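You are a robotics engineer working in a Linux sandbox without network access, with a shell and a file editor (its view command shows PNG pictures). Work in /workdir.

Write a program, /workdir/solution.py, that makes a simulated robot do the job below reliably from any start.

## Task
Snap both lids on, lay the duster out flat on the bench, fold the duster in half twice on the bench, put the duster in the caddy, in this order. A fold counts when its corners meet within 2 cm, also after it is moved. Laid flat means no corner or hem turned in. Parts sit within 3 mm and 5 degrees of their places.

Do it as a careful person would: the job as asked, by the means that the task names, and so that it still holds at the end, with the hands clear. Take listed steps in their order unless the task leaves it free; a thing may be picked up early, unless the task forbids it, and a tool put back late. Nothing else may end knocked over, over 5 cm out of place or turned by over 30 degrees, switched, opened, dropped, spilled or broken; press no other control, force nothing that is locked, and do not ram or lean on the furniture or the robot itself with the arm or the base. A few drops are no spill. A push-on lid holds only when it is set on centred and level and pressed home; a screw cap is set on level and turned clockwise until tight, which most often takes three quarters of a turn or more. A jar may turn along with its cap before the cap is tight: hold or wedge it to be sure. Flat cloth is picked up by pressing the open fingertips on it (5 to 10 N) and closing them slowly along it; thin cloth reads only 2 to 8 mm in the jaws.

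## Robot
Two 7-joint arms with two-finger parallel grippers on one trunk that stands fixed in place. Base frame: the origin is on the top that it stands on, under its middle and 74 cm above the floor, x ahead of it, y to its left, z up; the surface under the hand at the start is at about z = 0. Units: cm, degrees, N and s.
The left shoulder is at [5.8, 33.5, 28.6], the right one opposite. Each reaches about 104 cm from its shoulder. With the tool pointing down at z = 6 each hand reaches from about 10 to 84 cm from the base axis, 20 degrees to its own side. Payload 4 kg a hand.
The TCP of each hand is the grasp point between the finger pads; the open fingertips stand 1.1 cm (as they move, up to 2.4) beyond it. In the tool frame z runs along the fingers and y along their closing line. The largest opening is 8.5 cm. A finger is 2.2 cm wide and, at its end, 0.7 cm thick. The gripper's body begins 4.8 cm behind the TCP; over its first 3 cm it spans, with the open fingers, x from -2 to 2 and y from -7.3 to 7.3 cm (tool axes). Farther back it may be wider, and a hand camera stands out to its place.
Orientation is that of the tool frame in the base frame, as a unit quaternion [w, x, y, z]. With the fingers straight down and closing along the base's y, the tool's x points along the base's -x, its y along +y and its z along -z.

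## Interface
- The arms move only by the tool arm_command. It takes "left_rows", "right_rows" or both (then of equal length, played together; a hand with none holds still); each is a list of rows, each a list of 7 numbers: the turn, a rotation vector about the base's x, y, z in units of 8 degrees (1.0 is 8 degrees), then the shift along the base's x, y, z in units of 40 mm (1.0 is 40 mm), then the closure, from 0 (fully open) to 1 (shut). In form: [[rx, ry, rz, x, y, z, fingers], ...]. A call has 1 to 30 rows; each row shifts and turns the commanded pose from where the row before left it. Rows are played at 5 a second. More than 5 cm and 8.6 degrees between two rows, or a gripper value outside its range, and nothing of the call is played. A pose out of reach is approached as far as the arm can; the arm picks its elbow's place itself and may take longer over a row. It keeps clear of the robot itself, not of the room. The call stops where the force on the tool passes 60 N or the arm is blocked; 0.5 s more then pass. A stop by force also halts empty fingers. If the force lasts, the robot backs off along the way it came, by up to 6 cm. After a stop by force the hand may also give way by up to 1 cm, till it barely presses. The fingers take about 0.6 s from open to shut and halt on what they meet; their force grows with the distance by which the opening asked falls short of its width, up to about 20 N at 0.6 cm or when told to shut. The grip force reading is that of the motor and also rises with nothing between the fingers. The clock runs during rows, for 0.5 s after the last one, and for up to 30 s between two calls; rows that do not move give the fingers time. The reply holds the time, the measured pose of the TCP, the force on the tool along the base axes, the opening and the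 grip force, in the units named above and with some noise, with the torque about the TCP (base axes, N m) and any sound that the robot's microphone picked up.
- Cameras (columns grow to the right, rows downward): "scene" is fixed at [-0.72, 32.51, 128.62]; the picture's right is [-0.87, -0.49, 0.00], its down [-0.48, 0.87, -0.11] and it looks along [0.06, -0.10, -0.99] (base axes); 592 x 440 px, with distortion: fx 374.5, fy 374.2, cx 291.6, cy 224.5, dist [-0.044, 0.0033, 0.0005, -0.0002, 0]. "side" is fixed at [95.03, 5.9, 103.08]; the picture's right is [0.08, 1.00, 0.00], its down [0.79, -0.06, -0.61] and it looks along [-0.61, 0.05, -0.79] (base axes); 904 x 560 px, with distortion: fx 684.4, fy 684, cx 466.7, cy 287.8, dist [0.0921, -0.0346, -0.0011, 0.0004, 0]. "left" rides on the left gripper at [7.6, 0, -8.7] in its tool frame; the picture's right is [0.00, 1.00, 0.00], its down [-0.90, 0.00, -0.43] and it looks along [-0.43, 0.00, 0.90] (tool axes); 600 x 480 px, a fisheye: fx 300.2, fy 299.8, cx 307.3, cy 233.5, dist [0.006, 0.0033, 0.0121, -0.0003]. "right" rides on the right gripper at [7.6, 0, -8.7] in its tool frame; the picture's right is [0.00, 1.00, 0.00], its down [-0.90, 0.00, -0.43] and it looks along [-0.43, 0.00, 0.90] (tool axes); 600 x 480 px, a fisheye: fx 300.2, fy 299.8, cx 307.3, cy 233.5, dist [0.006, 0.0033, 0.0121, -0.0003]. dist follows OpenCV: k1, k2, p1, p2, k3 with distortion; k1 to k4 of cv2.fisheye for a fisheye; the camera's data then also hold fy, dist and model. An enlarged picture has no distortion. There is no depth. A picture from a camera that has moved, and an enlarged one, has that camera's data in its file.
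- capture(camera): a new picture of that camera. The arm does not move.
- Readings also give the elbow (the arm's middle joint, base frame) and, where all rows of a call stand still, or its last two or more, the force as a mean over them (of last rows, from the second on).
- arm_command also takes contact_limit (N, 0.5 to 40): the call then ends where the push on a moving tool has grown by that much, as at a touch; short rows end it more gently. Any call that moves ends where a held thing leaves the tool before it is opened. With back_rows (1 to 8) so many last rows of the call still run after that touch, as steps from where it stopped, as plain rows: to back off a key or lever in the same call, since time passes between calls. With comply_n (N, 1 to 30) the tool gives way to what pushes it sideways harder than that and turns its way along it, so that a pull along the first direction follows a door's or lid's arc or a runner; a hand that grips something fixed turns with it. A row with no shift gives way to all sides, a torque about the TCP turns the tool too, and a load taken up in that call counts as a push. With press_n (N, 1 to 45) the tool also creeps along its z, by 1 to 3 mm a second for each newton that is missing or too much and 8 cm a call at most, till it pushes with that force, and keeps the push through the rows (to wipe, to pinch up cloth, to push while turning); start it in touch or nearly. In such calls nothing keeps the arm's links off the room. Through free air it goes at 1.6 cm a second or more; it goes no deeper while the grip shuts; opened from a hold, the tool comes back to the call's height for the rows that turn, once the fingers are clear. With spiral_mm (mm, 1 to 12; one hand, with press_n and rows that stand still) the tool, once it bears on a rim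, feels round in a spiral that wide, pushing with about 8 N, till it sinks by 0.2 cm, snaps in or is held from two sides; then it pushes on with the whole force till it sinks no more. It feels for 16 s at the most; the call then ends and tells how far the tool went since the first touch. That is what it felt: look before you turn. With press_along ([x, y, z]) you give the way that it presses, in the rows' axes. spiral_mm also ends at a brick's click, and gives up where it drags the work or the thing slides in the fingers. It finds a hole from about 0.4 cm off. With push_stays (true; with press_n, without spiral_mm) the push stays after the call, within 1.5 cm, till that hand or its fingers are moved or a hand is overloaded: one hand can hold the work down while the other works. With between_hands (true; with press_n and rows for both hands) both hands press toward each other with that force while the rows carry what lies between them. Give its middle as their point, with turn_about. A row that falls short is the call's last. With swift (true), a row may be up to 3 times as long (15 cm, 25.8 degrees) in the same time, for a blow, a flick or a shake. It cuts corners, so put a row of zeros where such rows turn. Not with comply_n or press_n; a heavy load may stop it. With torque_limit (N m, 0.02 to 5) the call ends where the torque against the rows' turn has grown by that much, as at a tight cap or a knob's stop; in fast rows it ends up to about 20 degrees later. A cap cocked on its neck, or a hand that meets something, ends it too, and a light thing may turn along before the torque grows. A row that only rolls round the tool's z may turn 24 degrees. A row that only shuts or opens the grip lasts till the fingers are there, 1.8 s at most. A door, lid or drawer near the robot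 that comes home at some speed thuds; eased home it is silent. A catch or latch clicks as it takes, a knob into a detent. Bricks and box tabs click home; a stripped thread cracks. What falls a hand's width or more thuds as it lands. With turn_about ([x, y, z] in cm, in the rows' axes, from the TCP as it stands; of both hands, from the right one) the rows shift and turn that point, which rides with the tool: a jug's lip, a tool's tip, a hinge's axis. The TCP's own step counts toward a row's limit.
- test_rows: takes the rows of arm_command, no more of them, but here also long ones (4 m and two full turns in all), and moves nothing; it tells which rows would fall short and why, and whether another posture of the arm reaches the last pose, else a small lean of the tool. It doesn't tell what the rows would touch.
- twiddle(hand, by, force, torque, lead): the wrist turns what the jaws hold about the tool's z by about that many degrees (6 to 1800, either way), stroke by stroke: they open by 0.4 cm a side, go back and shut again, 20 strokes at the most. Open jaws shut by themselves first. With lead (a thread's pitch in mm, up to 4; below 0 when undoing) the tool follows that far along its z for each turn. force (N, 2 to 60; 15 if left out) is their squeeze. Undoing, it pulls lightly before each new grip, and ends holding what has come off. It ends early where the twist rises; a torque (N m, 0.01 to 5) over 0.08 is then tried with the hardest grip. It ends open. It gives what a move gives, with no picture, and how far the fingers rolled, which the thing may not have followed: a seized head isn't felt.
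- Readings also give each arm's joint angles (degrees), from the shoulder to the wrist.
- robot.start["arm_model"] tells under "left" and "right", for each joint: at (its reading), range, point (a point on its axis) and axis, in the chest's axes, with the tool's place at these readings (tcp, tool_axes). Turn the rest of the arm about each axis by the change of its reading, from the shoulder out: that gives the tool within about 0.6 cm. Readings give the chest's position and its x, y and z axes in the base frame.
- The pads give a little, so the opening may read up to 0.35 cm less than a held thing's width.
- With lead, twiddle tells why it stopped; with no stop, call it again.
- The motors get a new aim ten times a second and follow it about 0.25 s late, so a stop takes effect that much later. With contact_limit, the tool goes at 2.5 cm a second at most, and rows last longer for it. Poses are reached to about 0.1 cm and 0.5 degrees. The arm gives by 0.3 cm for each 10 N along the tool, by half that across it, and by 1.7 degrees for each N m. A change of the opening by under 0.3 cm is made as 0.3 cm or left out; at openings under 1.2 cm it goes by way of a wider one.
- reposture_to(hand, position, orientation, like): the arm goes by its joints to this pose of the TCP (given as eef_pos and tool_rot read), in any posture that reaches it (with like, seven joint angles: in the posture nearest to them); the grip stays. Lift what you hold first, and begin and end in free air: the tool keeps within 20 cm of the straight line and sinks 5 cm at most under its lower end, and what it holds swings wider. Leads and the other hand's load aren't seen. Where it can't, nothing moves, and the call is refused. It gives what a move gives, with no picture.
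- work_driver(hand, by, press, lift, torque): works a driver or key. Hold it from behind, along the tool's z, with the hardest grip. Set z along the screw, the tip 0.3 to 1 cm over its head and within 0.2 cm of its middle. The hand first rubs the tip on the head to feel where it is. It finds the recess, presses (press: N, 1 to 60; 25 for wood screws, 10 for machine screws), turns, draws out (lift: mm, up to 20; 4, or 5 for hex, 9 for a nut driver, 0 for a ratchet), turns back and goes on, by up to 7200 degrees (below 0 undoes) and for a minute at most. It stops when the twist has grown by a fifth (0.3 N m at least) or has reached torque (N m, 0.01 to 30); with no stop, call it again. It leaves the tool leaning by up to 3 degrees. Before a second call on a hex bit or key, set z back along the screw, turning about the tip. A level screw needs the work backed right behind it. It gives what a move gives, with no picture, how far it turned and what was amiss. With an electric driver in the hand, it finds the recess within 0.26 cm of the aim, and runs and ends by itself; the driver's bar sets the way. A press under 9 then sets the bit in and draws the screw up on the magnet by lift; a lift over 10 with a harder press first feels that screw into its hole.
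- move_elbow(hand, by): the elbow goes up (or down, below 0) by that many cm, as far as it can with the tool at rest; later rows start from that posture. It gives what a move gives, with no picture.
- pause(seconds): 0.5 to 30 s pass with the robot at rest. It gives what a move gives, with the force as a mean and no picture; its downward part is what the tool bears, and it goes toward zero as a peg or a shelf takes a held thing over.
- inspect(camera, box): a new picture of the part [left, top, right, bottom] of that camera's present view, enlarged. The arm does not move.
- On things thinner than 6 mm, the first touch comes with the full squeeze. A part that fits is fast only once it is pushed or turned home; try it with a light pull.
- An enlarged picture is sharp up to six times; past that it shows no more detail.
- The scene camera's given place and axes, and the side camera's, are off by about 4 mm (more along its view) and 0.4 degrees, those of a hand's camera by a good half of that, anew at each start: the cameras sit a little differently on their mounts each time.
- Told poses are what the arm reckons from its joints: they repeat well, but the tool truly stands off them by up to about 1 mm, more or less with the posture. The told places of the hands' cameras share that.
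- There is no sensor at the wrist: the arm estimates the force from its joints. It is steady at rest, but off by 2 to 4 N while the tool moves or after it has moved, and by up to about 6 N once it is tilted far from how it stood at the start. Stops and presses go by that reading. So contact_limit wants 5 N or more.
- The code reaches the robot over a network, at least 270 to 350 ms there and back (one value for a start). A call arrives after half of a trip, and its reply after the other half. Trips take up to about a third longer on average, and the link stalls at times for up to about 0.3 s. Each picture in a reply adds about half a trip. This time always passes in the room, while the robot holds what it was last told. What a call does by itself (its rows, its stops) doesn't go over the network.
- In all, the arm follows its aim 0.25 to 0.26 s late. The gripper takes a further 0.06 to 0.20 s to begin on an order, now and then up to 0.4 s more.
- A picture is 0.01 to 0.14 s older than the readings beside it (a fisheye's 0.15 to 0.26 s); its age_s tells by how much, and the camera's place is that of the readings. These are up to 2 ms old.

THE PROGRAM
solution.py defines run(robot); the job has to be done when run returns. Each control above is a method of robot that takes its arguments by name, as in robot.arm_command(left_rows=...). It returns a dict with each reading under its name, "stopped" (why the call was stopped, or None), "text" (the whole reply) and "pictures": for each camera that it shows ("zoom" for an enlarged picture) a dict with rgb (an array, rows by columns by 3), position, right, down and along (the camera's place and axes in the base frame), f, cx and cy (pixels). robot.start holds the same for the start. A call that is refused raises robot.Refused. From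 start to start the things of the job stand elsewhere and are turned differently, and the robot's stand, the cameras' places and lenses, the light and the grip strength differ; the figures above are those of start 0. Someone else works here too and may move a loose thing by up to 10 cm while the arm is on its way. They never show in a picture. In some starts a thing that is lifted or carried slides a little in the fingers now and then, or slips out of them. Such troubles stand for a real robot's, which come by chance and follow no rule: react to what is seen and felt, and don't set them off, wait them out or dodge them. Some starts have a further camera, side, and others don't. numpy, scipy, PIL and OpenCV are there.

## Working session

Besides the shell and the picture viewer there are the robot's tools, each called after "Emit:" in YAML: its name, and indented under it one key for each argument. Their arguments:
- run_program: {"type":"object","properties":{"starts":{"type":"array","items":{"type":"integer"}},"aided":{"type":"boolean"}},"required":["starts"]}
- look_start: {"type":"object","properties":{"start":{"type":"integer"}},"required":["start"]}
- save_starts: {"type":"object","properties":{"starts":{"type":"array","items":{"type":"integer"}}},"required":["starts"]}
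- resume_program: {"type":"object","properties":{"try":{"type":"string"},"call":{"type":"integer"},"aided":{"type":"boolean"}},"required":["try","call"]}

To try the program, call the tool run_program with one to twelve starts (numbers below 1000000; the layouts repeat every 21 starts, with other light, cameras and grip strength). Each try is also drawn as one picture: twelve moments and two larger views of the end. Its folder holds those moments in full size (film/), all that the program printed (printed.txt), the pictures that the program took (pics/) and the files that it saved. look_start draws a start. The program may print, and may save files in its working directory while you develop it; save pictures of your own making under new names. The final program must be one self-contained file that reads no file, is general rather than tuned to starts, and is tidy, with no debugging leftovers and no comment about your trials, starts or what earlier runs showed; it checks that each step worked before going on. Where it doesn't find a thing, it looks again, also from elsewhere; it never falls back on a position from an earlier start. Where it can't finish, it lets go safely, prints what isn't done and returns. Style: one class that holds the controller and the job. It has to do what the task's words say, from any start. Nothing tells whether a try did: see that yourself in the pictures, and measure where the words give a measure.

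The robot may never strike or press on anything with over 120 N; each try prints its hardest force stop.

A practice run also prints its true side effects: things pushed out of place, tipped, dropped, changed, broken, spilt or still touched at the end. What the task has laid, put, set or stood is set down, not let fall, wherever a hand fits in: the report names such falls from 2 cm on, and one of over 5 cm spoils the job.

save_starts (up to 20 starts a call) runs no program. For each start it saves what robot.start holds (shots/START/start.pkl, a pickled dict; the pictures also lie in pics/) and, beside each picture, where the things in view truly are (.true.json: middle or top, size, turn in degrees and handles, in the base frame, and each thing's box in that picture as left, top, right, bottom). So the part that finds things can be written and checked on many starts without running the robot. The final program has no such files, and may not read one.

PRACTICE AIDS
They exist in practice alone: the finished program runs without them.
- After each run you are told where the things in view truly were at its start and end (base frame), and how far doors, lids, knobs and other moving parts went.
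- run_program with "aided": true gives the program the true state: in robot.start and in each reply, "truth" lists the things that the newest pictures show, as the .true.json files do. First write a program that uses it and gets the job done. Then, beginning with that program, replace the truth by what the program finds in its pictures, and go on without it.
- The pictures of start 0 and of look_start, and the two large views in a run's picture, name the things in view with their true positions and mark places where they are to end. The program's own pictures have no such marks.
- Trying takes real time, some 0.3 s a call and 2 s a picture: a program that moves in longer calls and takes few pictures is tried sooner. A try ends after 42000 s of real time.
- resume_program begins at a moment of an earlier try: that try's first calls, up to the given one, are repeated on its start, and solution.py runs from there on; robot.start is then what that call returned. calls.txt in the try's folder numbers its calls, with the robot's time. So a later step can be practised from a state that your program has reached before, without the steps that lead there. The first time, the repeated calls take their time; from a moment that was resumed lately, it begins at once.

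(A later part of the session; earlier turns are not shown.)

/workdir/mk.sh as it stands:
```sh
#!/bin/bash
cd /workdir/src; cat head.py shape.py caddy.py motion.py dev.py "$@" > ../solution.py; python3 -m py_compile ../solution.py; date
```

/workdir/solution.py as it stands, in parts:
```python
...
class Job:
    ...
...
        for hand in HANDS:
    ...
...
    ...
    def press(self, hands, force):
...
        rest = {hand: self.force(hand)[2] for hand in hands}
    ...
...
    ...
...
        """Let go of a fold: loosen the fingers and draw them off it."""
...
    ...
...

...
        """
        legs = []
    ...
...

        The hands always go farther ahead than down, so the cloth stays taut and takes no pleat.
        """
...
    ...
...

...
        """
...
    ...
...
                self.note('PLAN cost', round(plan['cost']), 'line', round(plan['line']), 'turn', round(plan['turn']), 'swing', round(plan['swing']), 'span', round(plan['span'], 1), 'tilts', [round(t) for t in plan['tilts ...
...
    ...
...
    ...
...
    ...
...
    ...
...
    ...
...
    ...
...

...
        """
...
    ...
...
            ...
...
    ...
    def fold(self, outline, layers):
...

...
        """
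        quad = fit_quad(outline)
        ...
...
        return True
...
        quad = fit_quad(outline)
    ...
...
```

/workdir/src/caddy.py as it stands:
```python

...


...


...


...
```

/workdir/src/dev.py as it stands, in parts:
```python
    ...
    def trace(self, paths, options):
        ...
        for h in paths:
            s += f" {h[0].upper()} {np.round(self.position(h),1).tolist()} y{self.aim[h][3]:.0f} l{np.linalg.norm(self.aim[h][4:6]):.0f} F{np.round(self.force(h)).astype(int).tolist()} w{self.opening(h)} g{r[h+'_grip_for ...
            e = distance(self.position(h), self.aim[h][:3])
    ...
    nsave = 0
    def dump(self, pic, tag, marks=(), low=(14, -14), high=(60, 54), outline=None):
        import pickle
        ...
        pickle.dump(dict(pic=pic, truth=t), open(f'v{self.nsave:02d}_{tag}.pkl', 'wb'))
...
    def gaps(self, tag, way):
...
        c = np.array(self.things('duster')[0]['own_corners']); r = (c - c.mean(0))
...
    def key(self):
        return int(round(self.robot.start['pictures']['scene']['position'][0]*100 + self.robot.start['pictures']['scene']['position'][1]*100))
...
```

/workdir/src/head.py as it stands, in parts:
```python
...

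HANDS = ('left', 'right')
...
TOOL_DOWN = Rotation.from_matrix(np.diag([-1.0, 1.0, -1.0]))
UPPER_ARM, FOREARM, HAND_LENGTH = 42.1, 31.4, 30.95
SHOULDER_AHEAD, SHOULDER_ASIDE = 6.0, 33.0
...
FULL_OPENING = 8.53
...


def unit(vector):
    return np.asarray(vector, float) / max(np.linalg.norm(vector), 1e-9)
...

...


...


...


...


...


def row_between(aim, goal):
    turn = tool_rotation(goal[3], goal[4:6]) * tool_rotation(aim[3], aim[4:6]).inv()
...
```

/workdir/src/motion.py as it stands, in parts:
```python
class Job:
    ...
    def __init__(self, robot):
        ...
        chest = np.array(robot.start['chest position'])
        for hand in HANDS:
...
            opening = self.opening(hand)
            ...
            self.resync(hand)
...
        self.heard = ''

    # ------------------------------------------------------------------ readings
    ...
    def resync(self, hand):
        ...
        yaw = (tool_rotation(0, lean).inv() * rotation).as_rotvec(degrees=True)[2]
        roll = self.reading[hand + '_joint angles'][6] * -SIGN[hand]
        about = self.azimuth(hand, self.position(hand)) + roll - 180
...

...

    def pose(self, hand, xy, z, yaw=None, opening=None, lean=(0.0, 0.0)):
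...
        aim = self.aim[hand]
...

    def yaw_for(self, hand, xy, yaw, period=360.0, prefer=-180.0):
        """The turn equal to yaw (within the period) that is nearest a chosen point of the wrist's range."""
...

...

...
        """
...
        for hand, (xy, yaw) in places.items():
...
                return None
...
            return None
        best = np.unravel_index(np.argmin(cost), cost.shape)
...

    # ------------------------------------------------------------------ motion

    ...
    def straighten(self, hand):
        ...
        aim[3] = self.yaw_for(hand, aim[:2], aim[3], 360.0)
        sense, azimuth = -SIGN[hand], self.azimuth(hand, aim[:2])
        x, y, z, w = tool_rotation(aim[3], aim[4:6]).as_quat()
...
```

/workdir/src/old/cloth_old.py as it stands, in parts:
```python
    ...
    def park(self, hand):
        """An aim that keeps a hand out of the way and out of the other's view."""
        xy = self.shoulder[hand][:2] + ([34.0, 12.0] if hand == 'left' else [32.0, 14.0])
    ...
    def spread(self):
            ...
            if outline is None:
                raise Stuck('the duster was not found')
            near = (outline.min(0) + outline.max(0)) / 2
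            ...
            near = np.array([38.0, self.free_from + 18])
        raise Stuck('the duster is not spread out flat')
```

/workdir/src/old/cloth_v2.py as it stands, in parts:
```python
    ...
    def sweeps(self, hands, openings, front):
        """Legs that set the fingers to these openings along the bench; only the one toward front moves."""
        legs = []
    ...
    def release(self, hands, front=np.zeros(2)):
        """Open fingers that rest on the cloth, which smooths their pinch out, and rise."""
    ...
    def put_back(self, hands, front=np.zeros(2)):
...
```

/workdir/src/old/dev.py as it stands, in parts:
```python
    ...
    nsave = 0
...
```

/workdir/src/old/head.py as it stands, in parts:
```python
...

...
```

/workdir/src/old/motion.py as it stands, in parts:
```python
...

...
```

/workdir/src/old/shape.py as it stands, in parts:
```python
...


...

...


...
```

View /workdir/v/m.png

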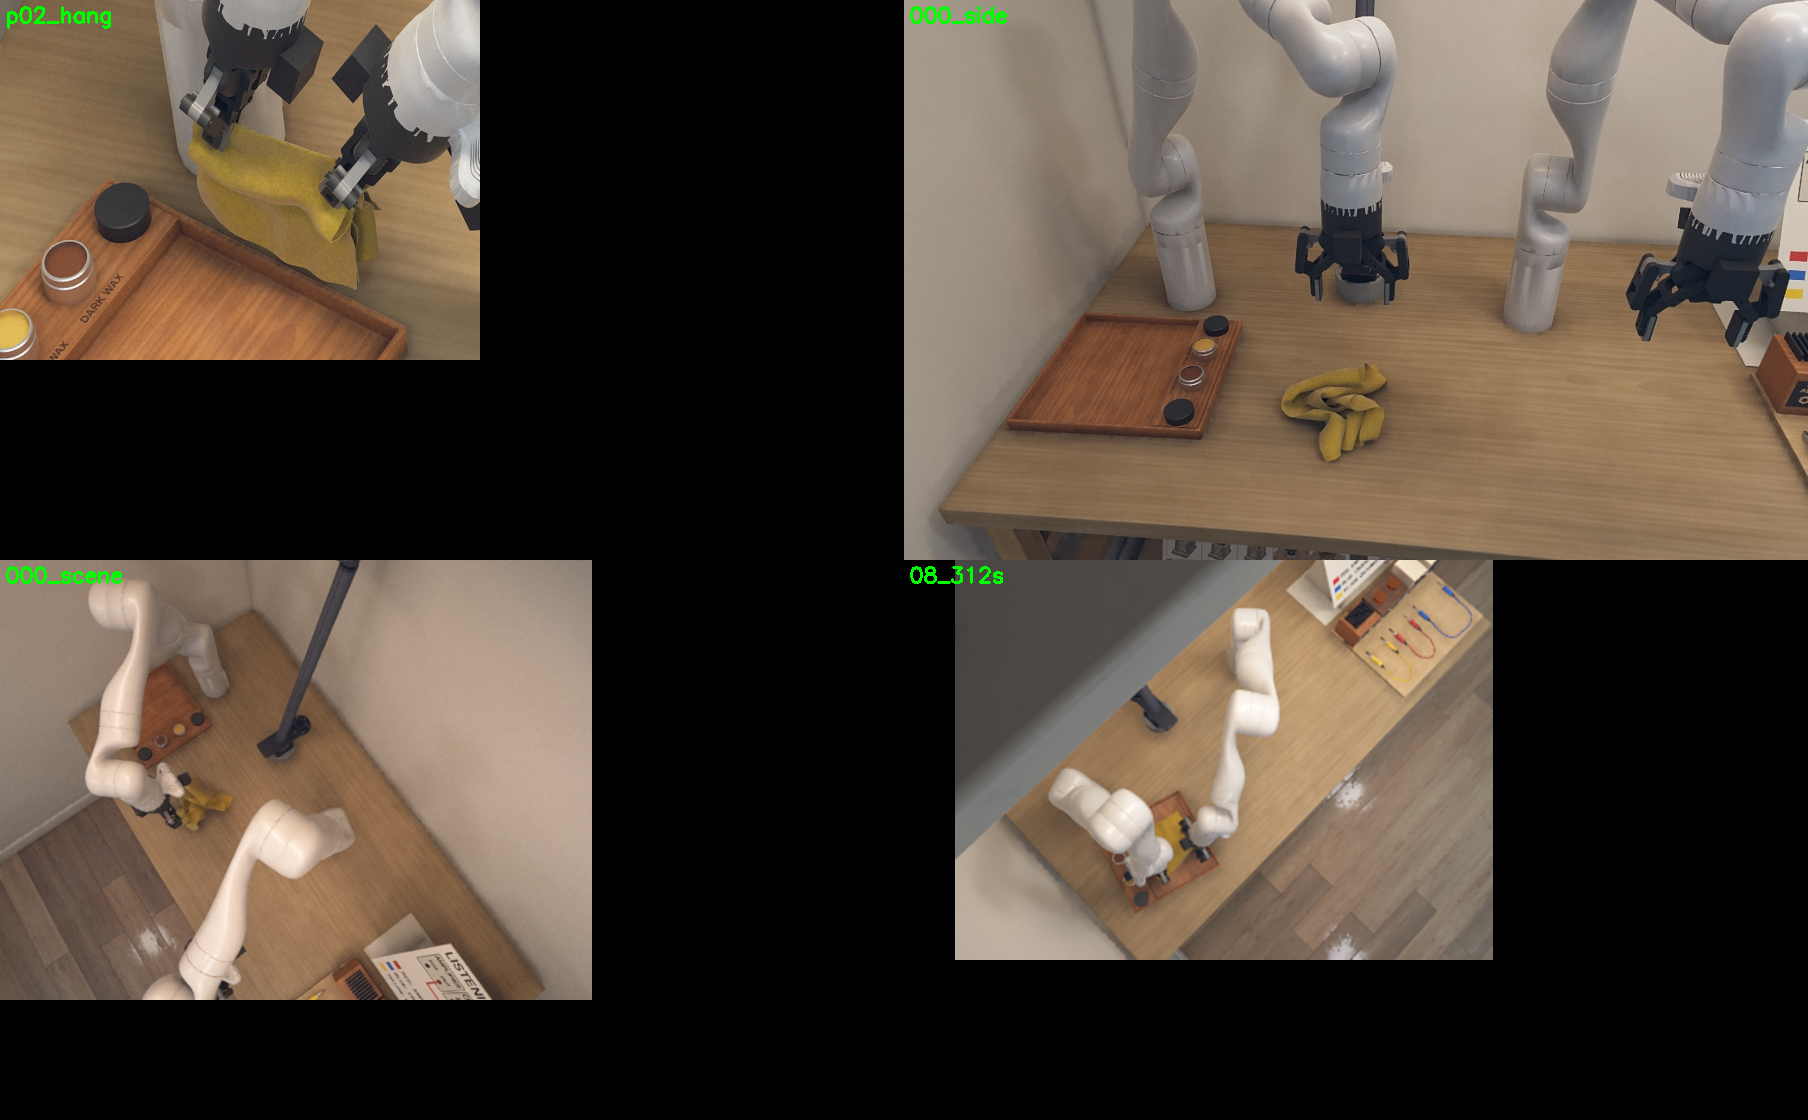

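```bash
cd /workdir/src && mkdir -p old && cp *.py old/ && rm -f x[0-9]*.py cloth_old.py cloth_v2.py && python3 - <<'E'
s=open('head.py').read()
a=s.index("HANDS = "); b=s.index("def unit(")
s=s[:a]+'''HANDS = ('left', 'right')
SIGN = {'left': 1, 'right': -1}
TOOL_DOWN = Rotation.from_matrix(np.diag([-1.0, 1.0, -1.0]))
UPPER_ARM, FOREARM, HAND_LENGTH = 42.1, 31.4, 30.95
SHOULDER_AHEAD, SHOULDER_ASIDE = 6.0, 33.0
WRIST_GAP = 18.3
FULL_OPENING = 8.53
# Balls that enclose a hand: toward its camera, along the closing line, behind the TCP, radius.
HAND_BALLS = np.array([[7.6, 0, 9.5, 2.8], [-4.7, 0, 10, 2.6], [0, 5.3, 6, 2.0], [0, -5.3, 6, 2.0],
                       [5.5, 2.5, 18, 3.0], [5.5, -2.5, 18, 3.0], [0, 0, HAND_LENGTH, 7.5]])


'''+s[b:]
a=s.index("def tip_pose("); b=s.index("def row_between")
s=s[:a]+'''def up_of(lean):
    """A hand's axis, from the fingertips toward the wrist, at a lean or at each of many."""
    lean = np.radians(lean)
    tilt = np.linalg.norm(lean, axis=-1, keepdims=True)
    return np.concatenate([lean * np.sinc(tilt / np.pi), np.cos(tilt)], -1)


def wrist_of(aim):
    return aim[..., :3] + HAND_LENGTH * up_of(aim[..., 4:6])


def tilt_of(aim):
    return aim[4:6] @ heading(aim[3])


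def tip_aims(xy, height, yaw, opening, tilts, pitches):
    """Aims that hold the fingertips at a place, tilted about their closing line and pitched along it."""
    lean = np.outer(tilts, heading(yaw)) + np.outer(pitches, heading(yaw + 90))
    up, depth = up_of(lean), tip_depth(opening)
    heel = 1.1 * np.abs(np.sin(np.radians(tilts))) + (0.75 + opening / 2) * np.abs(np.sin(np.radians(pitches)))
    return np.column_stack([xy + up[:, :2] * (depth - 0.5), height + depth * up[:, 2] + heel,
                            np.full(len(lean), yaw), lean, np.full(len(lean), opening)])


def least_y(aims):
    """How far toward -y a hand's bulk stands at each of these aims."""
    yaw, up = np.radians(aims[:, 3:4]), up_of(aims[:, 4:6])
    camera, closing, behind, radius = HAND_BALLS.T
    return (aims[:, 1:2] - np.sin(yaw) * camera + np.cos(yaw) * closing + up[:, 1:2] * behind - radius).min(1)


'''+s[b:]
open('head.py','w').write(s)

s=open('motion.py').read()
s=s.replace('''        for hand, sense in zip(HANDS, (-1, 1)):
            self.shoulder[hand] = chest + [SHOULDER_AHEAD, -sense * SHOULDER_ASIDE, 0.0]''','''        for hand in HANDS:
            self.shoulder[hand] = chest + [SHOULDER_AHEAD, SIGN[hand] * SHOULDER_ASIDE, 0.0]''')
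s=s.replace("[6] * (1 if hand == 'right' else -1)","[6] * -SIGN[hand]").replace("(1 if hand == 'right' else -1), self.az","-SIGN[hand], self.az")
a=s.index("    def in_reach("); b=s.index("    def yaw_for(")
s=s[:a]+'''    def in_reach(self, hand, aims, margin=0.0):
        """Which of these aims keep the elbow and the wrist's bend in range, and the hand off the wall."""
        wrist = wrist_of(aims) - self.shoulder[hand]
        span, level = np.linalg.norm(wrist, axis=1), np.linalg.norm(wrist[:, :2], axis=1)
        bend = np.arccos(np.clip((span ** 2 + FOREARM ** 2 - UPPER_ARM ** 2) / (2 * span * FOREARM), -1, 1))
        rise = np.arcsin(wrist[:, 2] / span) - bend
        forearm = np.column_stack([wrist[:, :2] * (np.cos(rise) / level)[:, None], np.sin(rise)])
        kink = np.degrees(np.arccos(np.clip(-(forearm * up_of(aims[:, 4:6])).sum(1), -1, 1)))
        return ((span > 24.9 + margin) & (span < 72.6 - margin) & (level > 14) & (kink < 113 - margin)
                & (least_y(aims) > self.wall))

    def pose(self, hand, xy, z, yaw=None, opening=None, lean=(0.0, 0.0)):
        """An aim at this place, which departs from the given lean only as far as reach demands."""
        aim = self.aim[hand]
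        aim = np.array([*xy[:2], z, aim[3] if yaw is None else yaw, *lean, aim[6] if opening is None else opening])
        extra = np.stack(np.meshgrid(*[np.arange(-44, 45, 2.0)] * 2), -1).reshape(-1, 2)
        aims = np.tile(aim, (len(extra), 1))
        aims[:, 4:6] += extra
        reached = self.in_reach(hand, aims)
        return aims[reached][np.argmin(np.linalg.norm(extra[reached], axis=1))] if reached.any() else aim

'''+s[b:]
a=s.index("    def tip_poses("); b=s.index("    # ------------------------------------------------------------------ motion")
s=s[:a]+'''    def tip_poses(self, places, height, opening, tilts=None, pitch=(0.0, 0.0), stiffness=None):
        """Aims that put fingertips at places {hand: (xy, yaw)} with the wrists apart, and their cost; or None.

        The hands keep as near as they can to tilts, one for each, and to pitch, a level vector.
        The pitch gives way only where it has a stiffness, which weighs it against the tilt.
        """
        gives = [0] if stiffness is None else [0, -3, 3, -6, 6, -10, 10, -15, 15, -21, 21, -28, 28]
        tilt, give = (grid.ravel() for grid in np.meshgrid(np.arange(-36, 37, 2.0), gives))
        aims, costs = [], []
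        for hand, (xy, yaw) in places.items():
            choices = tip_aims(xy, height, yaw, opening, tilt, heading(yaw + 90) @ pitch + give)
            reached = self.in_reach(hand, choices, 0.3)
            if abs(yaw - self.azimuth(hand, xy) + 180) > 168 or not reached.any():
                return None
            aims.append(choices[reached])
            costs.append(((tilt - (tilts[hand] if tilts else 0.0)) ** 2 + (stiffness or 0.0) * give ** 2)[reached])
        cost = costs[0]
        if len(places) == 2:
            gaps = np.linalg.norm(wrist_of(aims[0])[:, None] - wrist_of(aims[1])[None], axis=2)
            cost = np.where(gaps > WRIST_GAP, costs[0][:, None] + costs[1][None], np.inf)
        if np.isinf(cost.min()):
            return None
        best = np.unravel_index(np.argmin(cost), cost.shape)
        return {**{hand: choices[index] for hand, choices, index in zip(places, aims, best)}, 'cost': np.sqrt(cost.min())}

'''+s[b:]
s=s.replace("        self.setup()\n","        self.wall = -np.inf\n        self.front_edge = self.caddy = None\n        self.heard = ''\n")
open('motion.py','w').write(s)
E
cat > cloth.py <<'E'

    # ------------------------------------------------------------------ handling cloth

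    def park(self, hand):
        """An aim that keeps a hand out of the way and out of the other's view."""
        xy = self.shoulder[hand][:2] + ([34.0, 12.0] if hand == 'left' else [32.0, 12.0])
        return self.pose(hand, xy, 26.0, self.yaw_for(hand, xy, self.aim[hand][3]), FULL_OPENING)

    def raised(self, height=15.0):
        """A leg that takes both hands straight up to at least this height."""
        return {hand: self.pose(hand, aim[:2], max(height, aim[2]), lean=aim[4:6]) for hand, aim in self.aim.items()}

    def see_cloth(self, near, height=0.2):
        """The duster's outline, seen from above by the left hand."""
        for hand in HANDS:
            self.straighten(hand)
        for attempt in range(5):
            spot = np.array([np.clip(near[0], 30, 44) + 0.5, np.clip(near[1], -18, 45)])
            yaw = self.yaw_for('left', spot, 180)
            right = self.park('right') if spot[1] > 4 else self.aside()
            self.move(self.raised(), {'right': right, 'left': self.pose('left', spot, 35 + 2 * attempt, yaw, FULL_OPENING)}, {'rows': 2})
            view = self.picture('left')
            mask, whole = cloth_mask(view, height)
            if mask is None:
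                near = np.array([38.0, (40.0, -18.0, 10.0, 25.0, 10.0)[attempt]])
                continue
            outline = outline_of(mask)
            self.seen = view
            if whole or attempt == 4:
                return outline
            near = (outline.min(0) + outline.max(0)) / 2
        raise RuntimeError('the duster was not found')

    def aside(self):
        """An aim that takes the right hand far out, off the caddy."""
        xy = self.shoulder['right'][:2] + [56.0, 0.0]
        return self.pose('right', xy, 30.0, self.yaw_for('right', xy, self.aim['right'][3]), FULL_OPENING)

    def holds(self, hand):
        return self.opening(hand) > 0.06

    def press(self, hands, force):
        """Lower the fingertips the last bit, till each hand bears on what is under it with about this force."""
        rest = {hand: self.force(hand)[2] for hand in hands}
        for _ in range(6):
            legs = {}
            for hand in hands:
                miss = force - (self.force(hand)[2] - rest[hand])
                if abs(miss) > 2.0:
                    legs[hand] = self.shifted(hand, z=-(0.4 if miss > force - 1.5 else np.clip(miss / 24, -0.5, 0.35)))
            if not legs:
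                break
            self.move(legs)

    def sweeps(self, hands, openings, front):
        """Legs that set the fingers to these openings along the bench; only the one toward front moves."""
        legs = []
        for opening in openings:
            legs.append({})
            for hand in hands:
                was = self.aim[hand][6]
                rise = (tip_depth(opening) - tip_depth(was)) * up_of(self.aim[hand][4:6])
                legs[-1][hand] = self.shifted(hand, *(rise + [*(front * (opening - was) / 2), 0.0]), opening)
        return legs

    def above(self, aims, height=13.0):
        return {hand: self.pose(hand, aims[hand][:2], height, aims[hand][3], aims[hand][6], aims[hand][4:6])
                for hand in HANDS if hand in aims}

    def pinch(self, plan, force=7.5, step=0.7):
        """Press the open fingertips on the cloth, gather it slowly, ease off, shut and lift a little."""
        low, hands = plan['low'], list(plan['yaws'])
        idle = {hand: self.park(hand) for hand in HANDS if hand not in hands}
        if not self.move({**idle, **self.above(low, 20.0)}, self.above(low, 9.0), {**low, 'step': 3.0}):
            return False
        self.press(hands, force)
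        opening = self.aim[hands[0]][6]
        legs = self.sweeps(hands, np.linspace(opening, GATHERED, int(np.ceil((opening - GATHERED) / step)) + 1)[1:], plan['front'])
        eased = {hand: legs[-1][hand] + [0, 0, 0.2 + force / 30, 0, 0, 0, 0] for hand in hands}
        shut = {hand: np.array([*eased[hand][:6], 0.0]) for hand in hands}
        self.move(*legs, legs[-1], eased, eased, eased, shut, shut, shut)
        self.move({**{hand: self.shifted(hand, z=2.0) for hand in hands}, 'step': 1.0})
        self.du('pinched'); self.note('PINCH', {h: (int(np.linalg.norm(self.aim[h][4:6])), self.opening(h), self.reading[h + '_grip_force']) for h in hands})  #DEV
        return True

    def release(self, hands, front, opening):
        """Open fingers that rest on the cloth, which smooths their pinch out, and rise."""
        legs = self.sweeps(hands, np.arange(GATHERED, opening + 0.8, 0.6), front)
        self.move(*legs, {**{hand: legs[-1][hand] + [0, 0, 3, 0, 0, 0, 0] for hand in hands}, 'step': 1.5})

    def put_back(self, plan):
        """Lower fingers that have just pinched onto the bench again, and let go."""
        hands = list(plan['yaws'])
        self.move({**{hand: self.shifted(hand, z=-2.35) for hand in hands}, 'step': 1.0})
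        self.release(hands, plan['front'], plan['opening'])
        self.move(self.raised())

    def draw_off(self, way):
        """Let go of a fold: loosen the fingers and draw them off it."""
        self.move({**{hand: self.shifted(hand, z=0.5, opening=1.8) for hand in HANDS}, 'rows': 3})
        self.move({**{hand: self.shifted(hand, *(2.5 * way), 2.5) for hand in HANDS}, 'step': 1.0})

    def track(self, plan, stages, span):
        """Legs that take a plan's hands, a span apart, through stages; or None if one is out of reach.

        A stage gives the point between the fingertips, the share of the turn done, the height,
        the pitch and the length of a row.
        """
        legs = []
        for middle, done, height, pitch, step in stages:
            line = heading(plan['line'] + plan['turn'] * done)
            places = {hand: (middle + SIGN[hand] * span / 2 * line, yaw + plan['swing'] * done) for hand, yaw in plan['yaws'].items()}
            aims = self.tip_poses(places, height, 0.0, plan['tilts'], pitch, 0.2 if height > 3 else 3.0)
            if aims is None:
                return None
            legs.append({**aims, 'step': step})
        return legs

    def laying(self, plan, span, end, way, hang, drag, floor, pitch=0.0):
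        """Legs that draw hanging cloth down along a way, to end with the fingertips about end.

        The hands always go farther ahead than down, so the cloth stays taut and takes no pleat.
        """
        stages = ((5.0 + hang + drag, 2.7 + hang, 0.0, 3.0), (3.5 + (hang + drag) / 2, 1.2 + hang / 2, 0.6, 2.5),
                  (3.5, 1.2, 1.0, 2.5), (0.0, 0.0, 1.0, 1.2))
        return self.track(plan, [(end - back * way, 1.0, floor + height, pitch * share * way, step)
                                 for back, height, share, step in stages], span)

    def plan(self, spots, ridge, opening, front, final, lay, clearance=0.0):
        """A plan to pinch a ridge up at spots {hand: xy}, carry the cloth and lay it down; or None.

        In the air the line from the right hand to the left turns to the bearing final, and the
        ridge into that line. lay holds the arguments of laying.
        """
        points = list(spots.values())
        span = distance(points[0], points[-1])
        line = bearing(spots['left'] - spots['right']) if span else ridge
        turn, twist = wrap(final - line, 360 if span else 180), wrap(ridge - line, 180)
        yaws = {}
        for hand, spot in spots.items():
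            goal = lay['end'] + SIGN[hand] * span / 2 * heading(final)
            shift = (self.azimuth(hand, goal) - self.azimuth(hand, spot) - turn + twist) / 2
            yaws[hand] = self.yaw_for(hand, spot, line + twist + 90 * (1 + SIGN[hand]), 360 if 0 < span < 21 else 180, shift - 180)
        grounds = [self.ground(spot) for spot in points]
        arms = [np.linspace(self.shoulder[hand][:2], spot, 30) for hand, spot in spots.items()]
        gap = np.linalg.norm(arms[0][:, None] - arms[-1][None], axis=2).min()
        if None in grounds or gap < 0.3 * span:
            return None
        low = self.tip_poses({hand: (spots[hand], yaws[hand]) for hand in spots}, max(grounds) + 0.8, opening)
        if low is None:
            return None
        plan = {'low': low, 'yaws': yaws, 'tilts': {hand: tilt_of(low[hand]) for hand in spots}, 'line': line, 'turn': turn,
                'swing': turn - twist, 'span': max(0.0, span - 0.3), 'opening': opening, 'front': front, 'lay': lay}
        plan['legs'] = self.laying(plan, plan['span'], **lay)
        start = np.mean(points, axis=0) - front * opening / 2
        over = lay['end'] - (5.0 + lay['hang'] + lay['drag']) * lay['way']
        top = lay['floor'] + 2.7 + lay['hang'] + clearance
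        stages = ((0.0, 0.45), (0.0, 0.85), (0.2, 1.0), (0.45, 1.0), (0.72, 1.0), (1.0, 1.0))
        plan['lift'] = plan['legs'] and self.track(plan, [(start + (over - start) * done, done, top * risen, np.zeros(2), 3.0)
                                                          for done, risen in stages], plan['span'])
        if not plan['lift']:
            return None
        plan['cost'] = (low['cost'] + 0.5 * max(leg['cost'] for leg in plan['lift'] + plan['legs']) + plan['legs'][-1]['cost']
                        + 0.25 * abs(twist) + 30 * (1 - gap / span if span else 0))
        return plan

    def best_of(self, plans):
        """The cheapest of these plans that the robot finds in reach, or None."""
        for plan in sorted(filter(None, plans), key=lambda plan: plan['cost'])[:4]:
            if self.can_move(self.above(plan['low']), plan['low'], *plan['lift'], *plan['legs']):
                self.note('PLAN cost', round(plan['cost']), 'line', round(plan['line']), 'turn', round(plan['turn']), 'swing', round(plan['swing']), 'span', round(plan['span'], 1), 'tilts', [round(t) for t in plan['tilts'].values()])  #DEV
                self.dump(self.seen, 'plan', [plan['low'][h][:2] for h in plan['yaws']], outline=self.outline)  #DEV
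                return plan
        return None

    def carry(self, hands, legs):
        """Move with cloth in these hands. If one loses it or is stopped, lay it down and give False."""
        if self.move(*legs) and all(map(self.holds, hands)):
            return True
        holding = [hand for hand in hands if self.holds(hand)]
        self.note('SLIP', holding)  #DEV
        middle = np.array([38.0, self.work_y()])
        if len(holding) == 2:
            shift = middle - np.mean([self.aim[hand][:2] for hand in HANDS], axis=0)
            over = {hand: self.shifted(hand, *shift) for hand in HANDS}
            self.move(self.raised(22.0), self.above(over, 22.0), self.above(over, 4.0))
        elif holding:
            hand, other = holding[0], HANDS[holding[0] == 'left']
            along = np.array([0.0, SIGN[hand]])
            self.move(self.raised(20.0), {other: self.park(other)}, {hand: self.pose(hand, self.aim[hand][:2], 38.0)},
                      {hand: self.pose(hand, middle - 12 * along, 38.0)}, {hand: self.pose(hand, middle + 14 * along, 3.6)})
        self.move({hand: self.shifted(hand, opening=PINCH) for hand in hands}, {'rows': 3})
        return False

    def pull_taut(self, plan):
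        """Draw the hands apart till the cloth between them is taut; gives the span then."""
        line = heading(plan['line'] + plan['turn'])
        before = (self.position('left') - self.position('right'))[:2] @ line
        room = max(4.0, 38.0 - plan['span'])
        self.move({hand: self.shifted(hand, *(SIGN[hand] * room / 2 * line)) for hand in HANDS}, step=0.45, contact_limit=5)
        span = plan['span'] + (self.position('left') - self.position('right'))[:2] @ line - before
        self.note('SPAN', round(plan['span'], 1), round(span, 1), self.force('left'), self.force('right'))  #DEV
        return span - self.var['slack']

    # ------------------------------------------------------------------ spreading

    def work_y(self):
        """The middle, across the bench, of the free place on which the duster is laid."""
        return max(8.0, caddy_corners(self.caddy)[:, 1].max() + SIDE / 2 + 3.0)

    def ground(self, spot):
        """The height of what lies under a spot, or None where fingers have no room."""
        along, across = np.abs(in_caddy(self.caddy, spot))
        if along > CADDY_SIZE[0] / 2 + 4.5 or across > CADDY_SIZE[1] / 2 + 4.5:
            return 0.0 if spot[0] < self.front_edge - 2.0 else None
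        along, across = np.abs(in_caddy(self.caddy, spot) - TRAY_MIDDLE)
        return TRAY_FLOOR if along < TRAY_SIZE[0] / 2 - 4 and across < TRAY_SIZE[1] / 2 - 4 else None

    def drag_plan(self, outline, tip, caution, opening):
        """A plan to hang the duster from one tip and draw it out along the bench, so that a corner trails."""
        end = np.array([38.0, min(self.work_y() + 26, 50.0)])
        lay = {'end': end, 'way': heading(90), 'hang': 36.0, 'drag': 1.0, 'floor': 0.3}
        ridges = bearing(tip['inward']) + np.array([0, 45, 90, 135])
        spots = [pinch_spot(outline, tip['point'], ridge, opening, caution) for ridge in ridges]
        plans = [self.plan({'left': spot}, ridge, opening, np.zeros(2), ridge + turn, lay)
                 for spot, ridge in zip(spots, ridges) for turn in (0, 45)]
        return self.best_of(plans)

    def hang_plan(self, outline, ends, caution, opening):
        """A plan to hang the duster from two points, between which its outline runs anticlockwise."""
        lay = {'end': np.array([self.front_edge - 6.0, self.work_y()]), 'way': heading(0), 'hang': SIDE - 4.5, 'drag': 1.0, 'floor': 0.25}
        line, plans = bearing(ends[1] - ends[0]), []
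        for twist in (0, 45, -45, 90):
            spots = [pinch_spot(outline, point, line + twist, opening, caution) for point in ends]
            ridge = bearing(spots[1] - spots[0])
            front = heading(ridge - 90) * (twist == 0)
            if distance(*spots) > 12 + abs(twist) / 30:
                plans += [self.plan(dict(zip(HANDS, both)), ridge + twist, opening, front, 90.0, lay) for both in (spots, spots[::-1])]
        return self.best_of(plans)

    def draw_back(self, middle):
        """Slide the spread duster back from the bench's edge, with fingertips pressed on its near hem."""
        spots = {hand: middle + [-SIDE + PINCH + 4.5, SIGN[hand] * 11.5] for hand in HANDS}
        places = {hand: (spot - [7.0, 0.0], self.yaw_for(hand, spot, 0.0, 180)) for hand, spot in spots.items()}
        ends = self.tip_poses(places, 0.6, 0.0, stiffness=1.0)
        low = {hand: ends[hand] + [7.0, 0, 0, 0, 0, 0, 0] for hand in HANDS}
        if self.move(self.raised(9.0), self.above(low, 9.0), {**low, 'step': 3.0}):
            self.press(HANDS, 5.0)
            slid = {hand: self.shifted(hand, x=-7.0) for hand in HANDS}
            self.move({**slid, 'step': 1.0}, {**{hand: slid[hand] + [0, 0, 2, 0, 0, 0, 0] for hand in HANDS}, 'step': 1.0})

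    def lay_out(self, plan):
        """With the duster pinched by a plan: lift it, pull it taut and lay it down. Gives how it was laid, or None.

        Held by a whole hem, it is let go at the bench's edge, where that hem can drop open.
        """
        hands, lay, legs, by_hem = list(plan['yaws']), plan['lay'], plan['legs'], False
        if not self.carry(hands, plan['lift']):
            return None
        if len(hands) == 2:
            span = self.pull_taut(plan)
            by_hem = SIDE - 6.0 < span < SIDE - 1.0
            end = lay['end'] + [5.7 * by_hem, max(0.0, span / 2 - SIDE / 2)]
            lay = {**lay, 'end': end, 'drag': lay['drag'] + 4.0 * by_hem}
            legs = self.laying(plan, span, **lay) or legs
        self.du('hang')  #DEV
        if not self.carry(hands, legs):
            return None
        self.du('laid')  #DEV
        self.release(hands, lay['way'] * (len(hands) == 2), plan['opening'])
        if by_hem:
            self.du('released')  #DEV
            self.draw_back(lay['end'])
        return {'way': lay['way'], 'hands': len(hands)}

    def spread(self, near):
        """Work the duster flat: hang it from ever better points of a hem, till it is held by two corners."""
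        laid, misses, barren = None, 0, 0
        for attempt in range(self.var['tries']):
            self.outline = outline = self.see_cloth(near)
            corner, hem = flat_faults(outline)
            self.du('look'); self.note('SHAPE', attempt, 'area', round(area_of(outline)), 'faults', round(corner, 2), round(hem, 2), 'misses', misses, 't', self.reading['clock'])  #DEV
            if corner < self.var['corner'] and hem < self.var['hem']:
                self.dump(self.seen, 'flat', outline=outline)  #DEV
                return outline
            barren = 0 if area_of(outline) > 0.7 * SIDE ** 2 else barren + 1
            caution, opening = 0.6 * (misses % 3), PINCH
            plans = itertools.chain(
                (self.hang_plan(outline, ends, caution, opening) for ends in hold_points(outline, laid) if barren % 6 and misses < 3 or not barren and misses < 3),
                (self.drag_plan(outline, tip, caution, opening) for tip in drag_tips(outline, laid, misses)))
            plan = next(filter(None, plans), None)
            if plan is None:
                raise RuntimeError('the duster lies out of reach')
            near = outline.mean(axis=0)
            pinched = self.pinch(plan)
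            readings = [self.opening(hand) for hand in plan['yaws']]
            if not pinched or min(readings) < 0.15 or (max(readings) > self.var['thick'] and misses < 1):
                if pinched:
                    self.put_back(plan)
                misses += 1
                continue
            laid, misses = self.lay_out(plan), 0
            near = np.array([38.0, self.work_y() + 6 * (len(plan['yaws']) == 1)])
        raise RuntimeError('the duster is not spread out flat')

    # ------------------------------------------------------------------ folding and stowing

    def fold(self, outline, layers):
        """Lift the duster by its middle line, so that its halves meet, and lay it over. True if that was done.

        The first fold is laid aslant, where both hands can then come close together for the second.
        """
        quad = fit_quad(outline)
        middles = (quad + np.roll(quad, -1, 0)) / 2
        way, opening, floor, pitch = (heading(-58), 4.0, 0.3, 30.0) if layers == 1 else (heading(0), 8.0, 0.55, 35.0)
        lay = {'end': np.array([36.0 + layers - 1, self.work_y()]) + 6.5 * way, 'way': way, 'hang': SIDE / 2 + 0.4 - opening / 2,
               'drag': 0.0, 'floor': floor, 'pitch': pitch}
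        plans = []
        for left, right in zip(middles, np.roll(middles, 2, 0)):
            line = unit(left - right)
            if layers == 1 or distance(left, right) < 0.7 * SIDE:
                shift = left_of(line) * self.var['bias'][layers - 1]
                spots = {'left': left - (1.2 + 0.4 * layers) * line + shift, 'right': right + 1.6 * line + shift}
                plans.append(self.plan(spots, bearing(line), opening, np.zeros(2), bearing(way) + 90, lay))
        plan = self.best_of(plans)
        if plan is None or not self.pinch(plan, 8.0, 0.45 if layers == 1 else 0.6):
            return False
        self.halves(plan)  #DEV
        if min(map(self.opening, HANDS)) < (0.15, 0.36)[layers - 1]:
            self.put_back(plan)
            return False
        if not self.carry(HANDS, plan['lift'] + [{'rows': 3}]):
            return False
        self.gaps('hang', way)  #DEV
        if not self.carry(HANDS, plan['legs']):
            return False
        self.draw_off(way)
        self.gaps(f'fold{layers}', way)  #DEV
        return True

    def stow_plans(self, outline):
        """Plans to take the folded duster beside its last crease and lay it square in the caddy's tray."""
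        quad = fit_quad(outline)
        middle = quad.mean(axis=0)
        front = max((-left_of(unit(side)) for side in np.roll(quad, -1, 0) - quad), key=lambda normal: normal[0])
        line, opening, flap = left_of(front), 7.5, 1.3
        spots = {}
        for hand in HANDS:
            offsets = outline - middle - SIGN[hand] * 5.8 * line
            crease = (offsets[np.abs(offsets @ line) < 1.5] @ front).max()
            spots[hand] = middle + SIGN[hand] * 5.8 * line + (crease - flap - opening / 2) * front
        body = SIDE / 2 + 0.3 - opening - flap
        for square in np.arange(0, 360, 90) + self.caddy[2]:
            for askew, along, across in itertools.product((0, -8, 8), (0, -3, 3), (0, -1.5, 1.5)):
                final = wrap(square + askew)
                if not 0 < final < 125 or (askew and across):
                    continue
                way = heading(final - 90)
                end = from_caddy(self.caddy, TRAY_MIDDLE + [along, across]) + (body - SIDE / 4) * way
                lay = {'end': end, 'way': way, 'hang': body, 'drag': -1.0, 'floor': TRAY_FLOOR + 0.7}
                plan = self.plan(spots, bearing(line), opening, front, final, lay, clearance=4.0)
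                if plan:
                    plan['cost'] += 0.5 * abs(askew) + abs(along) + 3 * abs(across)
                    yield plan

    def stow(self, outline):
        """Carry the folded duster into the caddy. True if it was laid there."""
        plan = self.best_of(self.stow_plans(outline))
        if plan is None or not self.pinch(plan, 8.0, 0.6):
            return False
        self.gaps('pinch', plan['front'])  #DEV
        if min(map(self.opening, HANDS)) < 0.36:
            self.put_back(plan)
            return False
        if not self.carry(HANDS, plan['lift']):
            return False
        self.gaps('hang', plan['lay']['way'])  #DEV
        if not self.carry(HANDS, plan['legs']):
            return False
        self.press(HANDS, 5.0)
        self.gaps('laid', plan['lay']['way'])  #DEV
        self.release(HANDS, plan['lay']['way'], plan['opening'])
        self.gaps('stow', plan['lay']['way'])  #DEV
        return True
E
python3 - <<'E'
s=open('shape.py').read()
s=s.replace("np.array([8.0, -30.0])","np.array([8.0, -56.0])").replace("def cloth_mask(picture, height=0.2)","def cloth_mask(picture, height)")
s=s.replace("def pinch_spot(outline, point, yaw, caution=0.0)","def pinch_spot(outline, point, yaw, opening, caution)").replace("(PINCH + 1.5 + caution)","(opening + 1.5 + caution)")
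a=s.index("def pinch_spot(")
s=s[:a]+'''def straight_run(outline, index, sense):
    """For how many points the outline runs straight on from an index, anticlockwise (sense 1) or clockwise."""
    points = outline[(index + sense * np.arange(min(4 * int(SIDE), len(outline) // 2))) % len(outline)]
    for count in range(16, len(points)):
        off = (points[4:count] - points[4]) @ left_of(unit(points[count] - points[4]))
        if (sense * off).min() < -0.7 or (sense * off).max() > 1.1:
            return count - 6
    return len(points) - 1


def trailing_tip(outline, laid):
    """The tip that came down first as the duster was laid, which is one of its own corners."""
    return min(tips_of(outline), key=lambda tip: tip['point'] @ laid['way'] + 0.04 * abs(tip['angle'] - 85), default=None)


def hold_points(outline, laid):
    """Pairs of points to hang the duster from, anticlockwise along its outline, the most promising first.

    Best are the two ends of a hem. Next best is a corner with a point far along one of its hems.
    The side by which it was last held is left out: it may be a fold that only looks like a hem.
    """
    tips = tips_of(outline)
    tail = trailing_tip(outline, laid) if laid else None
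    if laid:
        head = (outline @ laid['way']).max()
        held = lambda tip: tip['point'] @ laid['way'] > head - (7.0 if laid['hands'] == 2 else 4.0)
    pairs = []
    for doubt, first, second in whole_edges(outline, tips, tail):
        count = held(first) + held(second) if laid else 0
        if count < (laid['hands'] if laid else 1):
            pairs.append((doubt + 1.0 * count + 1.5 * (not laid), first['point'], second['point']))
    for sense in (1, -1) if tail else ():
        run = straight_run(outline, tail['index'], sense)
        far = outline[(tail['index'] + sense * max(run - 4, 72)) % len(outline)]
        pairs.append((5.0 - run / 60, *(tail['point'], far)[::sense]))
    return [pair[1:] for pair in sorted(pairs, key=lambda pair: pair[0]) if pair[0] < (5.0 if tail else 3.0)]


def drag_tips(outline, laid, misses):
    """Tips to drag the duster by, the likeliest corner first; each miss moves on to the next."""
    tail = trailing_tip(outline, laid) if laid else None
    tips = sorted(tips_of(outline), key=lambda tip: abs(tip['angle'] - 65) - 100 * (tail is not None and tip['index'] == tail['index']))
    middle = outline.mean(axis=0)
    tips += [{'point': point, 'inward': unit(middle - point)} for point in outline[::len(outline) // 8]]
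    return tips[misses % len(tips):] + tips[:misses % len(tips)]


'''+s[a:]
s=s.replace("def whole_edges(outline, tips, corners=()):","def whole_edges(outline, tips, corner):").replace("corners are tips known to be the cloth's own","corner is a tip known to be the cloth's own")
s=s.replace("if any(tip is corner for corner in corners):","if corner and tip['index'] == corner['index']:")
s=s.replace('''that may lie on one hem, the likeliest first;''','''that may lie on one hem, each after its doubt;''').replace("    return sorted(pairs, key=lambda pair: pair[0])\n\n\ndef straight","    return pairs\n\n\ndef straight")
open('shape.py','w').write(s)
open('caddy.py','w').write('''

CADDY_SIZE = np.array([27.0, 30.0])
TRAY_SIZE, TRAY_MIDDLE, TRAY_FLOOR = np.array([25.8, 21.6]), np.array([0.0, -3.6]), 0.6


def in_caddy(caddy, xy):
    """A point in the frame of a caddy [x, y, yaw]: along its shelf, and toward the shelf."""
    return (np.asarray(xy) - caddy[:2]) @ np.array([heading(caddy[2]), heading(caddy[2] + 90)]).T


def from_caddy(caddy, local):
    return caddy[:2] + np.asarray(local) @ np.array([heading(caddy[2]), heading(caddy[2] + 90)])


def caddy_corners(caddy):
    return from_caddy(caddy, CADDY_SIZE / 2 * np.array([[1, 1], [-1, 1], [-1, -1], [1, -1]]))
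''')
s=open('dev.py').read()
a=s.index("    def true_free"); b=s.index("    def key(")
s=s[:a]+'''    def true_caddy(self):
        t = [t for t in self.things('caddy') if 'centre' in t][0]
        return np.array([*t['centre'][:2], t['yaw']])
    def gaps(self, tag, way):
        if not self.things('duster'): return
        c = np.array(self.things('duster')[0]['own_corners']); r = (c - c.mean(0))
        d = sorted(round(distance(a, b), 1) for a, b in itertools.combinations(c, 2))
        self.note('GAPS', tag, 'along', (r[:, :2] @ way).round(1), 'across', (r[:, :2] @ left_of(way)).round(1), 'z', c[:, 2], 'top', self.things('duster')[0]['top_z'], 'max', d[1] if d[-1] > 25 else d[-1])
    def halves(self, plan):
        if not self.things('duster'): return
        c = np.array(self.things('duster')[0]['own_corners'])[:, :2]; m = np.mean([self.position(h)[:2] for h in HANDS], 0)
        self.note('HALVES', ((c - m) @ heading(plan['line'] - 90)).round(1))
'''+s[b:]
s=s.replace("low=(14, -12), high=(58, 56)","low=(14, -14), high=(60, 54)")
open('dev.py','w').write(s)
E
cat > y1.py <<'E'

    var = dict(tries=14, corner=1.0, hem=1.1, thick=0.42, slack=0.8, bias=(0.4, 0.0))
    def work(self):
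        self.truth = self.robot.start['truth']
        self.caddy = self.true_caddy(); self.front_edge = 55.5
        self.wall = caddy_corners(self.caddy)[:, 1].min()
        near = np.array(self.things('duster')[0]['centre'][:2]) if self.things('duster') else np.array([34., 0])
        self.outline = self.spread(near)
        for layers in (1, 2):
            ok = self.fold(self.outline, layers)
            self.outline = self.see_cloth(np.array([37.0, self.work_y()]), 0.2 * layers + 0.1); self.dump(self.seen, f'fold{layers}', outline=self.outline)
            self.note('SIDES', ok, side_lengths(fit_quad(self.outline)).round(1), 'area', round(area_of(self.outline)))
            if not ok: return
        ok = self.stow(self.outline)
        place = from_caddy(self.caddy, TRAY_MIDDLE)
        self.outline = self.see_cloth(place, 1.1); self.dump(self.seen, 'stow', low=place - 23, high=place + 23, outline=self.outline)
        self.note('SIDES', ok, side_lengths(fit_quad(self.outline)).round(1), 'area', round(area_of(self.outline)))

def run(robot):
    try:
        Job(robot).work()
    except RuntimeError as error:
        print(error)
E
cd .. && sed -i 's/cat head.py shape.py/cat head.py shape.py caddy.py/' mk.sh && ./mk.sh cloth.py y1.py && python3 - <<'E'
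import json,numpy as np
for n in (0,13,18):
    d=json.load(open(f'/workdir/shots/{n}/pics/000_scene.true.json'))['things']
    c=[t for t in d if t['name']=='caddy' and 'centre' in t][0]; t=[t for t in d if t['name']=='caddy' and 'top' in t][0]
    import solution as S
    cad=np.array([*c['centre'][:2],c['yaw']]); print(S.in_caddy(cad,t['top'][:2]).round(1), [S.in_caddy(cad,l['centre'][:2]).round(1) for l in d if l['name']=='pot lid'])
E
```

```text
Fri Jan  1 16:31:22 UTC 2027
[-0.  -3.6] [array([-10.5,  11. ]), array([10.7, 11. ])]
[ 0.  -3.6] [array([-10.5,  11.1]), array([10.6, 10.9])]
[ 0.  -3.6] [array([-10.6,  11. ]), array([10.6, 11. ])]
```

```bash
cd /workdir && cat > off1.py <<'E'
import sys,glob,pickle,os,time,json,numpy as np,cv2
import solution as S, fake
os.makedirs('/tmp/fk/o',exist_ok=True); os.chdir('/tmp/fk/o'); [os.remove(f) for f in glob.glob('*')]
def job(n):
    r=fake.Fake(n,[]); j=S.Job(r); j.truth=r.start['truth']; j.caddy=j.true_caddy(); j.front_edge=55.5; j.wall=S.caddy_corners(j.caddy)[:,1].min(); return j
if sys.argv[1]=='stow':
    d=pickle.load(open('/workdir/runs/020_start13/v05_f2.pkl','rb')); o=S.outline_of(S.cloth_mask(d['pic'],0.5)[0])
    for n in range(21):
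        j=job(n); t=time.time()
        ps=sorted(j.stow_plans(o-o.mean(0)+[38.5,j.work_y()]),key=lambda p:p['cost'])
        if not ps: print(n,'NONE'); continue
        p=ps[0]; f=lambda leg:[(int(S.tilt_of(leg[h]).round()),int((leg[h][4:6]@S.heading(leg[h][3]+90)).round())) for h in S.HANDS]
        print(n,len(ps),'cost',round(p['cost']),'final',round(p['line']+p['turn']),'cad',j.caddy[2]%90,'off',(S.in_caddy(j.caddy,p['lay']['end'])-S.TRAY_MIDDLE).round(0),f(p['low']),f(p['legs'][0]),f(p['legs'][-1]),'wy',round(j.work_y()),round(time.time()-t,1),'s')
else:
    k=0
    for run in sys.argv[1:]:
        n=int(run.split('start')[1]); j=job(n); laid=None
        for f in sorted(glob.glob(f'/workdir/runs/{run}/v*.pkl')):
            d=pickle.load(open(f,'rb')); j.seen=d['pic']; j.truth=d['truth']; j.outline=o=S.outline_of(S.cloth_mask(d['pic'],0.2)[0]); t=time.time()
            plans=S.itertools.chain((j.hang_plan(o,e,0,4.6) for e in S.hold_points(o,laid)),(j.drag_plan(o,tip,0,4.6) for tip in S.drag_tips(o,laid,0)))
            j.nsave=k; k+=1
            p=next(filter(None,plans),None)
            if not p: print('none',f)
            laid={'way':S.heading(90),'hands':1} if 'drag' in f else {'way':S.heading(0),'hands':2}
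    print(round(time.time()-t,1))
E
python3 off1.py stow
```

```text
0 NONE
1 15 cost 22 final 81 cad 89.0 off [3. 1.] [(-8, 0), (-6, 0)] [(-8, 0), (-6, 0)] [(-10, 0), (-4, 0)] wy 8 0.9 s
2 3 cost 39 final 86 cad 4.0 off [-3. -1.] [(-8, 0), (-6, 0)] [(-8, 0), (-4, -21)] [(-12, 0), (0, -6)] wy 16 0.2 s
3 3 cost 20 final 89 cad 7.0 off [3. 1.] [(-8, 0), (-6, 0)] [(-8, 0), (-6, -10)] [(-8, 0), (-6, 0)] wy 8 0.2 s
4 NONE
5 8 cost 30 final 88 cad 88.0 off [-3.  1.] [(-8, 0), (-6, 0)] [(-8, 0), (-6, -15)] [(-10, 0), (-4, -3)] wy 15 0.5 s
6 10 cost 28 final 62 cad 62.0 off [ 2. -0.] [(-8, 0), (-6, 0)] [(-8, 0), (-4, -15)] [(-12, 0), (-2, -3)] wy 18 0.6 s
7 3 cost 60 final 89 cad 7.0 off [2. 0.] [(-8, 0), (-6, 0)] [(-8, -15), (14, -15)] [(-28, 0), (14, 0)] wy 12 0.2 s
8 14 cost 16 final 48 cad 48.0 off [3. 1.] [(-8, 0), (-6, 0)] [(-8, 0), (-6, -6)] [(-8, 0), (-6, 0)] wy 12 0.9 s
9 1 cost 40 final 98 cad 16.0 off [2. 0.] [(-8, 0), (-6, 0)] [(-10, -3), (8, -21)] [(-18, 0), (4, 0)] wy 14 0.1 s
10 11 cost 13 final 55 cad 55.0 off [-0.  1.] [(-8, 0), (-6, 0)] [(-8, 0), (-6, -6)] [(-8, 0), (-6, 0)] wy 19 0.7 sTraceback (most recent call last):
  File "/workdir/off1.py", line 9, in <module>
    j=job(n); t=time.time()
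  File "/workdir/off1.py", line 5, in job
    r=fake.Fake(n,[]); j=S.Job(r); j.truth=r.start['truth']; j.caddy=j.true_caddy(); j.front_edge=55.5; j.wall=S.caddy_corners(j.caddy)[:,1].min(); return j
                                                                     ~~~~~~~~~~~~^^
  File "/workdir/solution.py", line 542, in true_caddy
    t = [t for t in self.things('caddy') if 'centre' in t][0]
        ~~~~~~~~~~~~~~~~~~~~~~~~~~~~~~~~~~~~~~~~~~~~~~~~~~^^^
IndexError: list index out of range
```

```bash
cd /workdir && ls runs | grep 014 | tr '\n' ' '; python3 off1.py 014_start1 014_start4 014_start8 2>&1 | tail -5; grep -c PLAN /tmp/fk/o/log.txt; python3 vw.py 7 0.4 /tmp/fk/o/v*.png
```

```text
014_start10 014_start12 014_start13 014_start14 014_start15 014_start16 014_start17 014_start19 014_start3 014_start6 014_start7 014_start9 Traceback (most recent call last):
  File "/workdir/off1.py", line 25, in <module>
    print(round(time.time()-t,1))
                            ^
NameError: name 't' is not definedgrep: /tmp/fk/o/log.txt: No such file or directory
[ WARN:0@0.009] global loadsave.cpp:275 findDecoder imread_('/tmp/fk/o/v*.png'): can't open/read file: check file path/integrity
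Traceback (most recent call last):
  File "/workdir/vw.py", line 7, in <module>
    cv2.imwrite('v/m.png',mont(ims,cols,sc))
                          ~~~~^^^^^^^^^^^^^
  File "/workdir/mont.py", line 3, in mont
    h=max(i.shape[0] for i in ims); w=max(i.shape[1] for i in ims)
  File "/workdir/mont.py", line 3, in <genexpr>
    h=max(i.shape[0] for i in ims); w=max(i.shape[1] for i in ims)
          ^^^^^^^
AttributeError: 'NoneType' object has no attribute 'shape'
```

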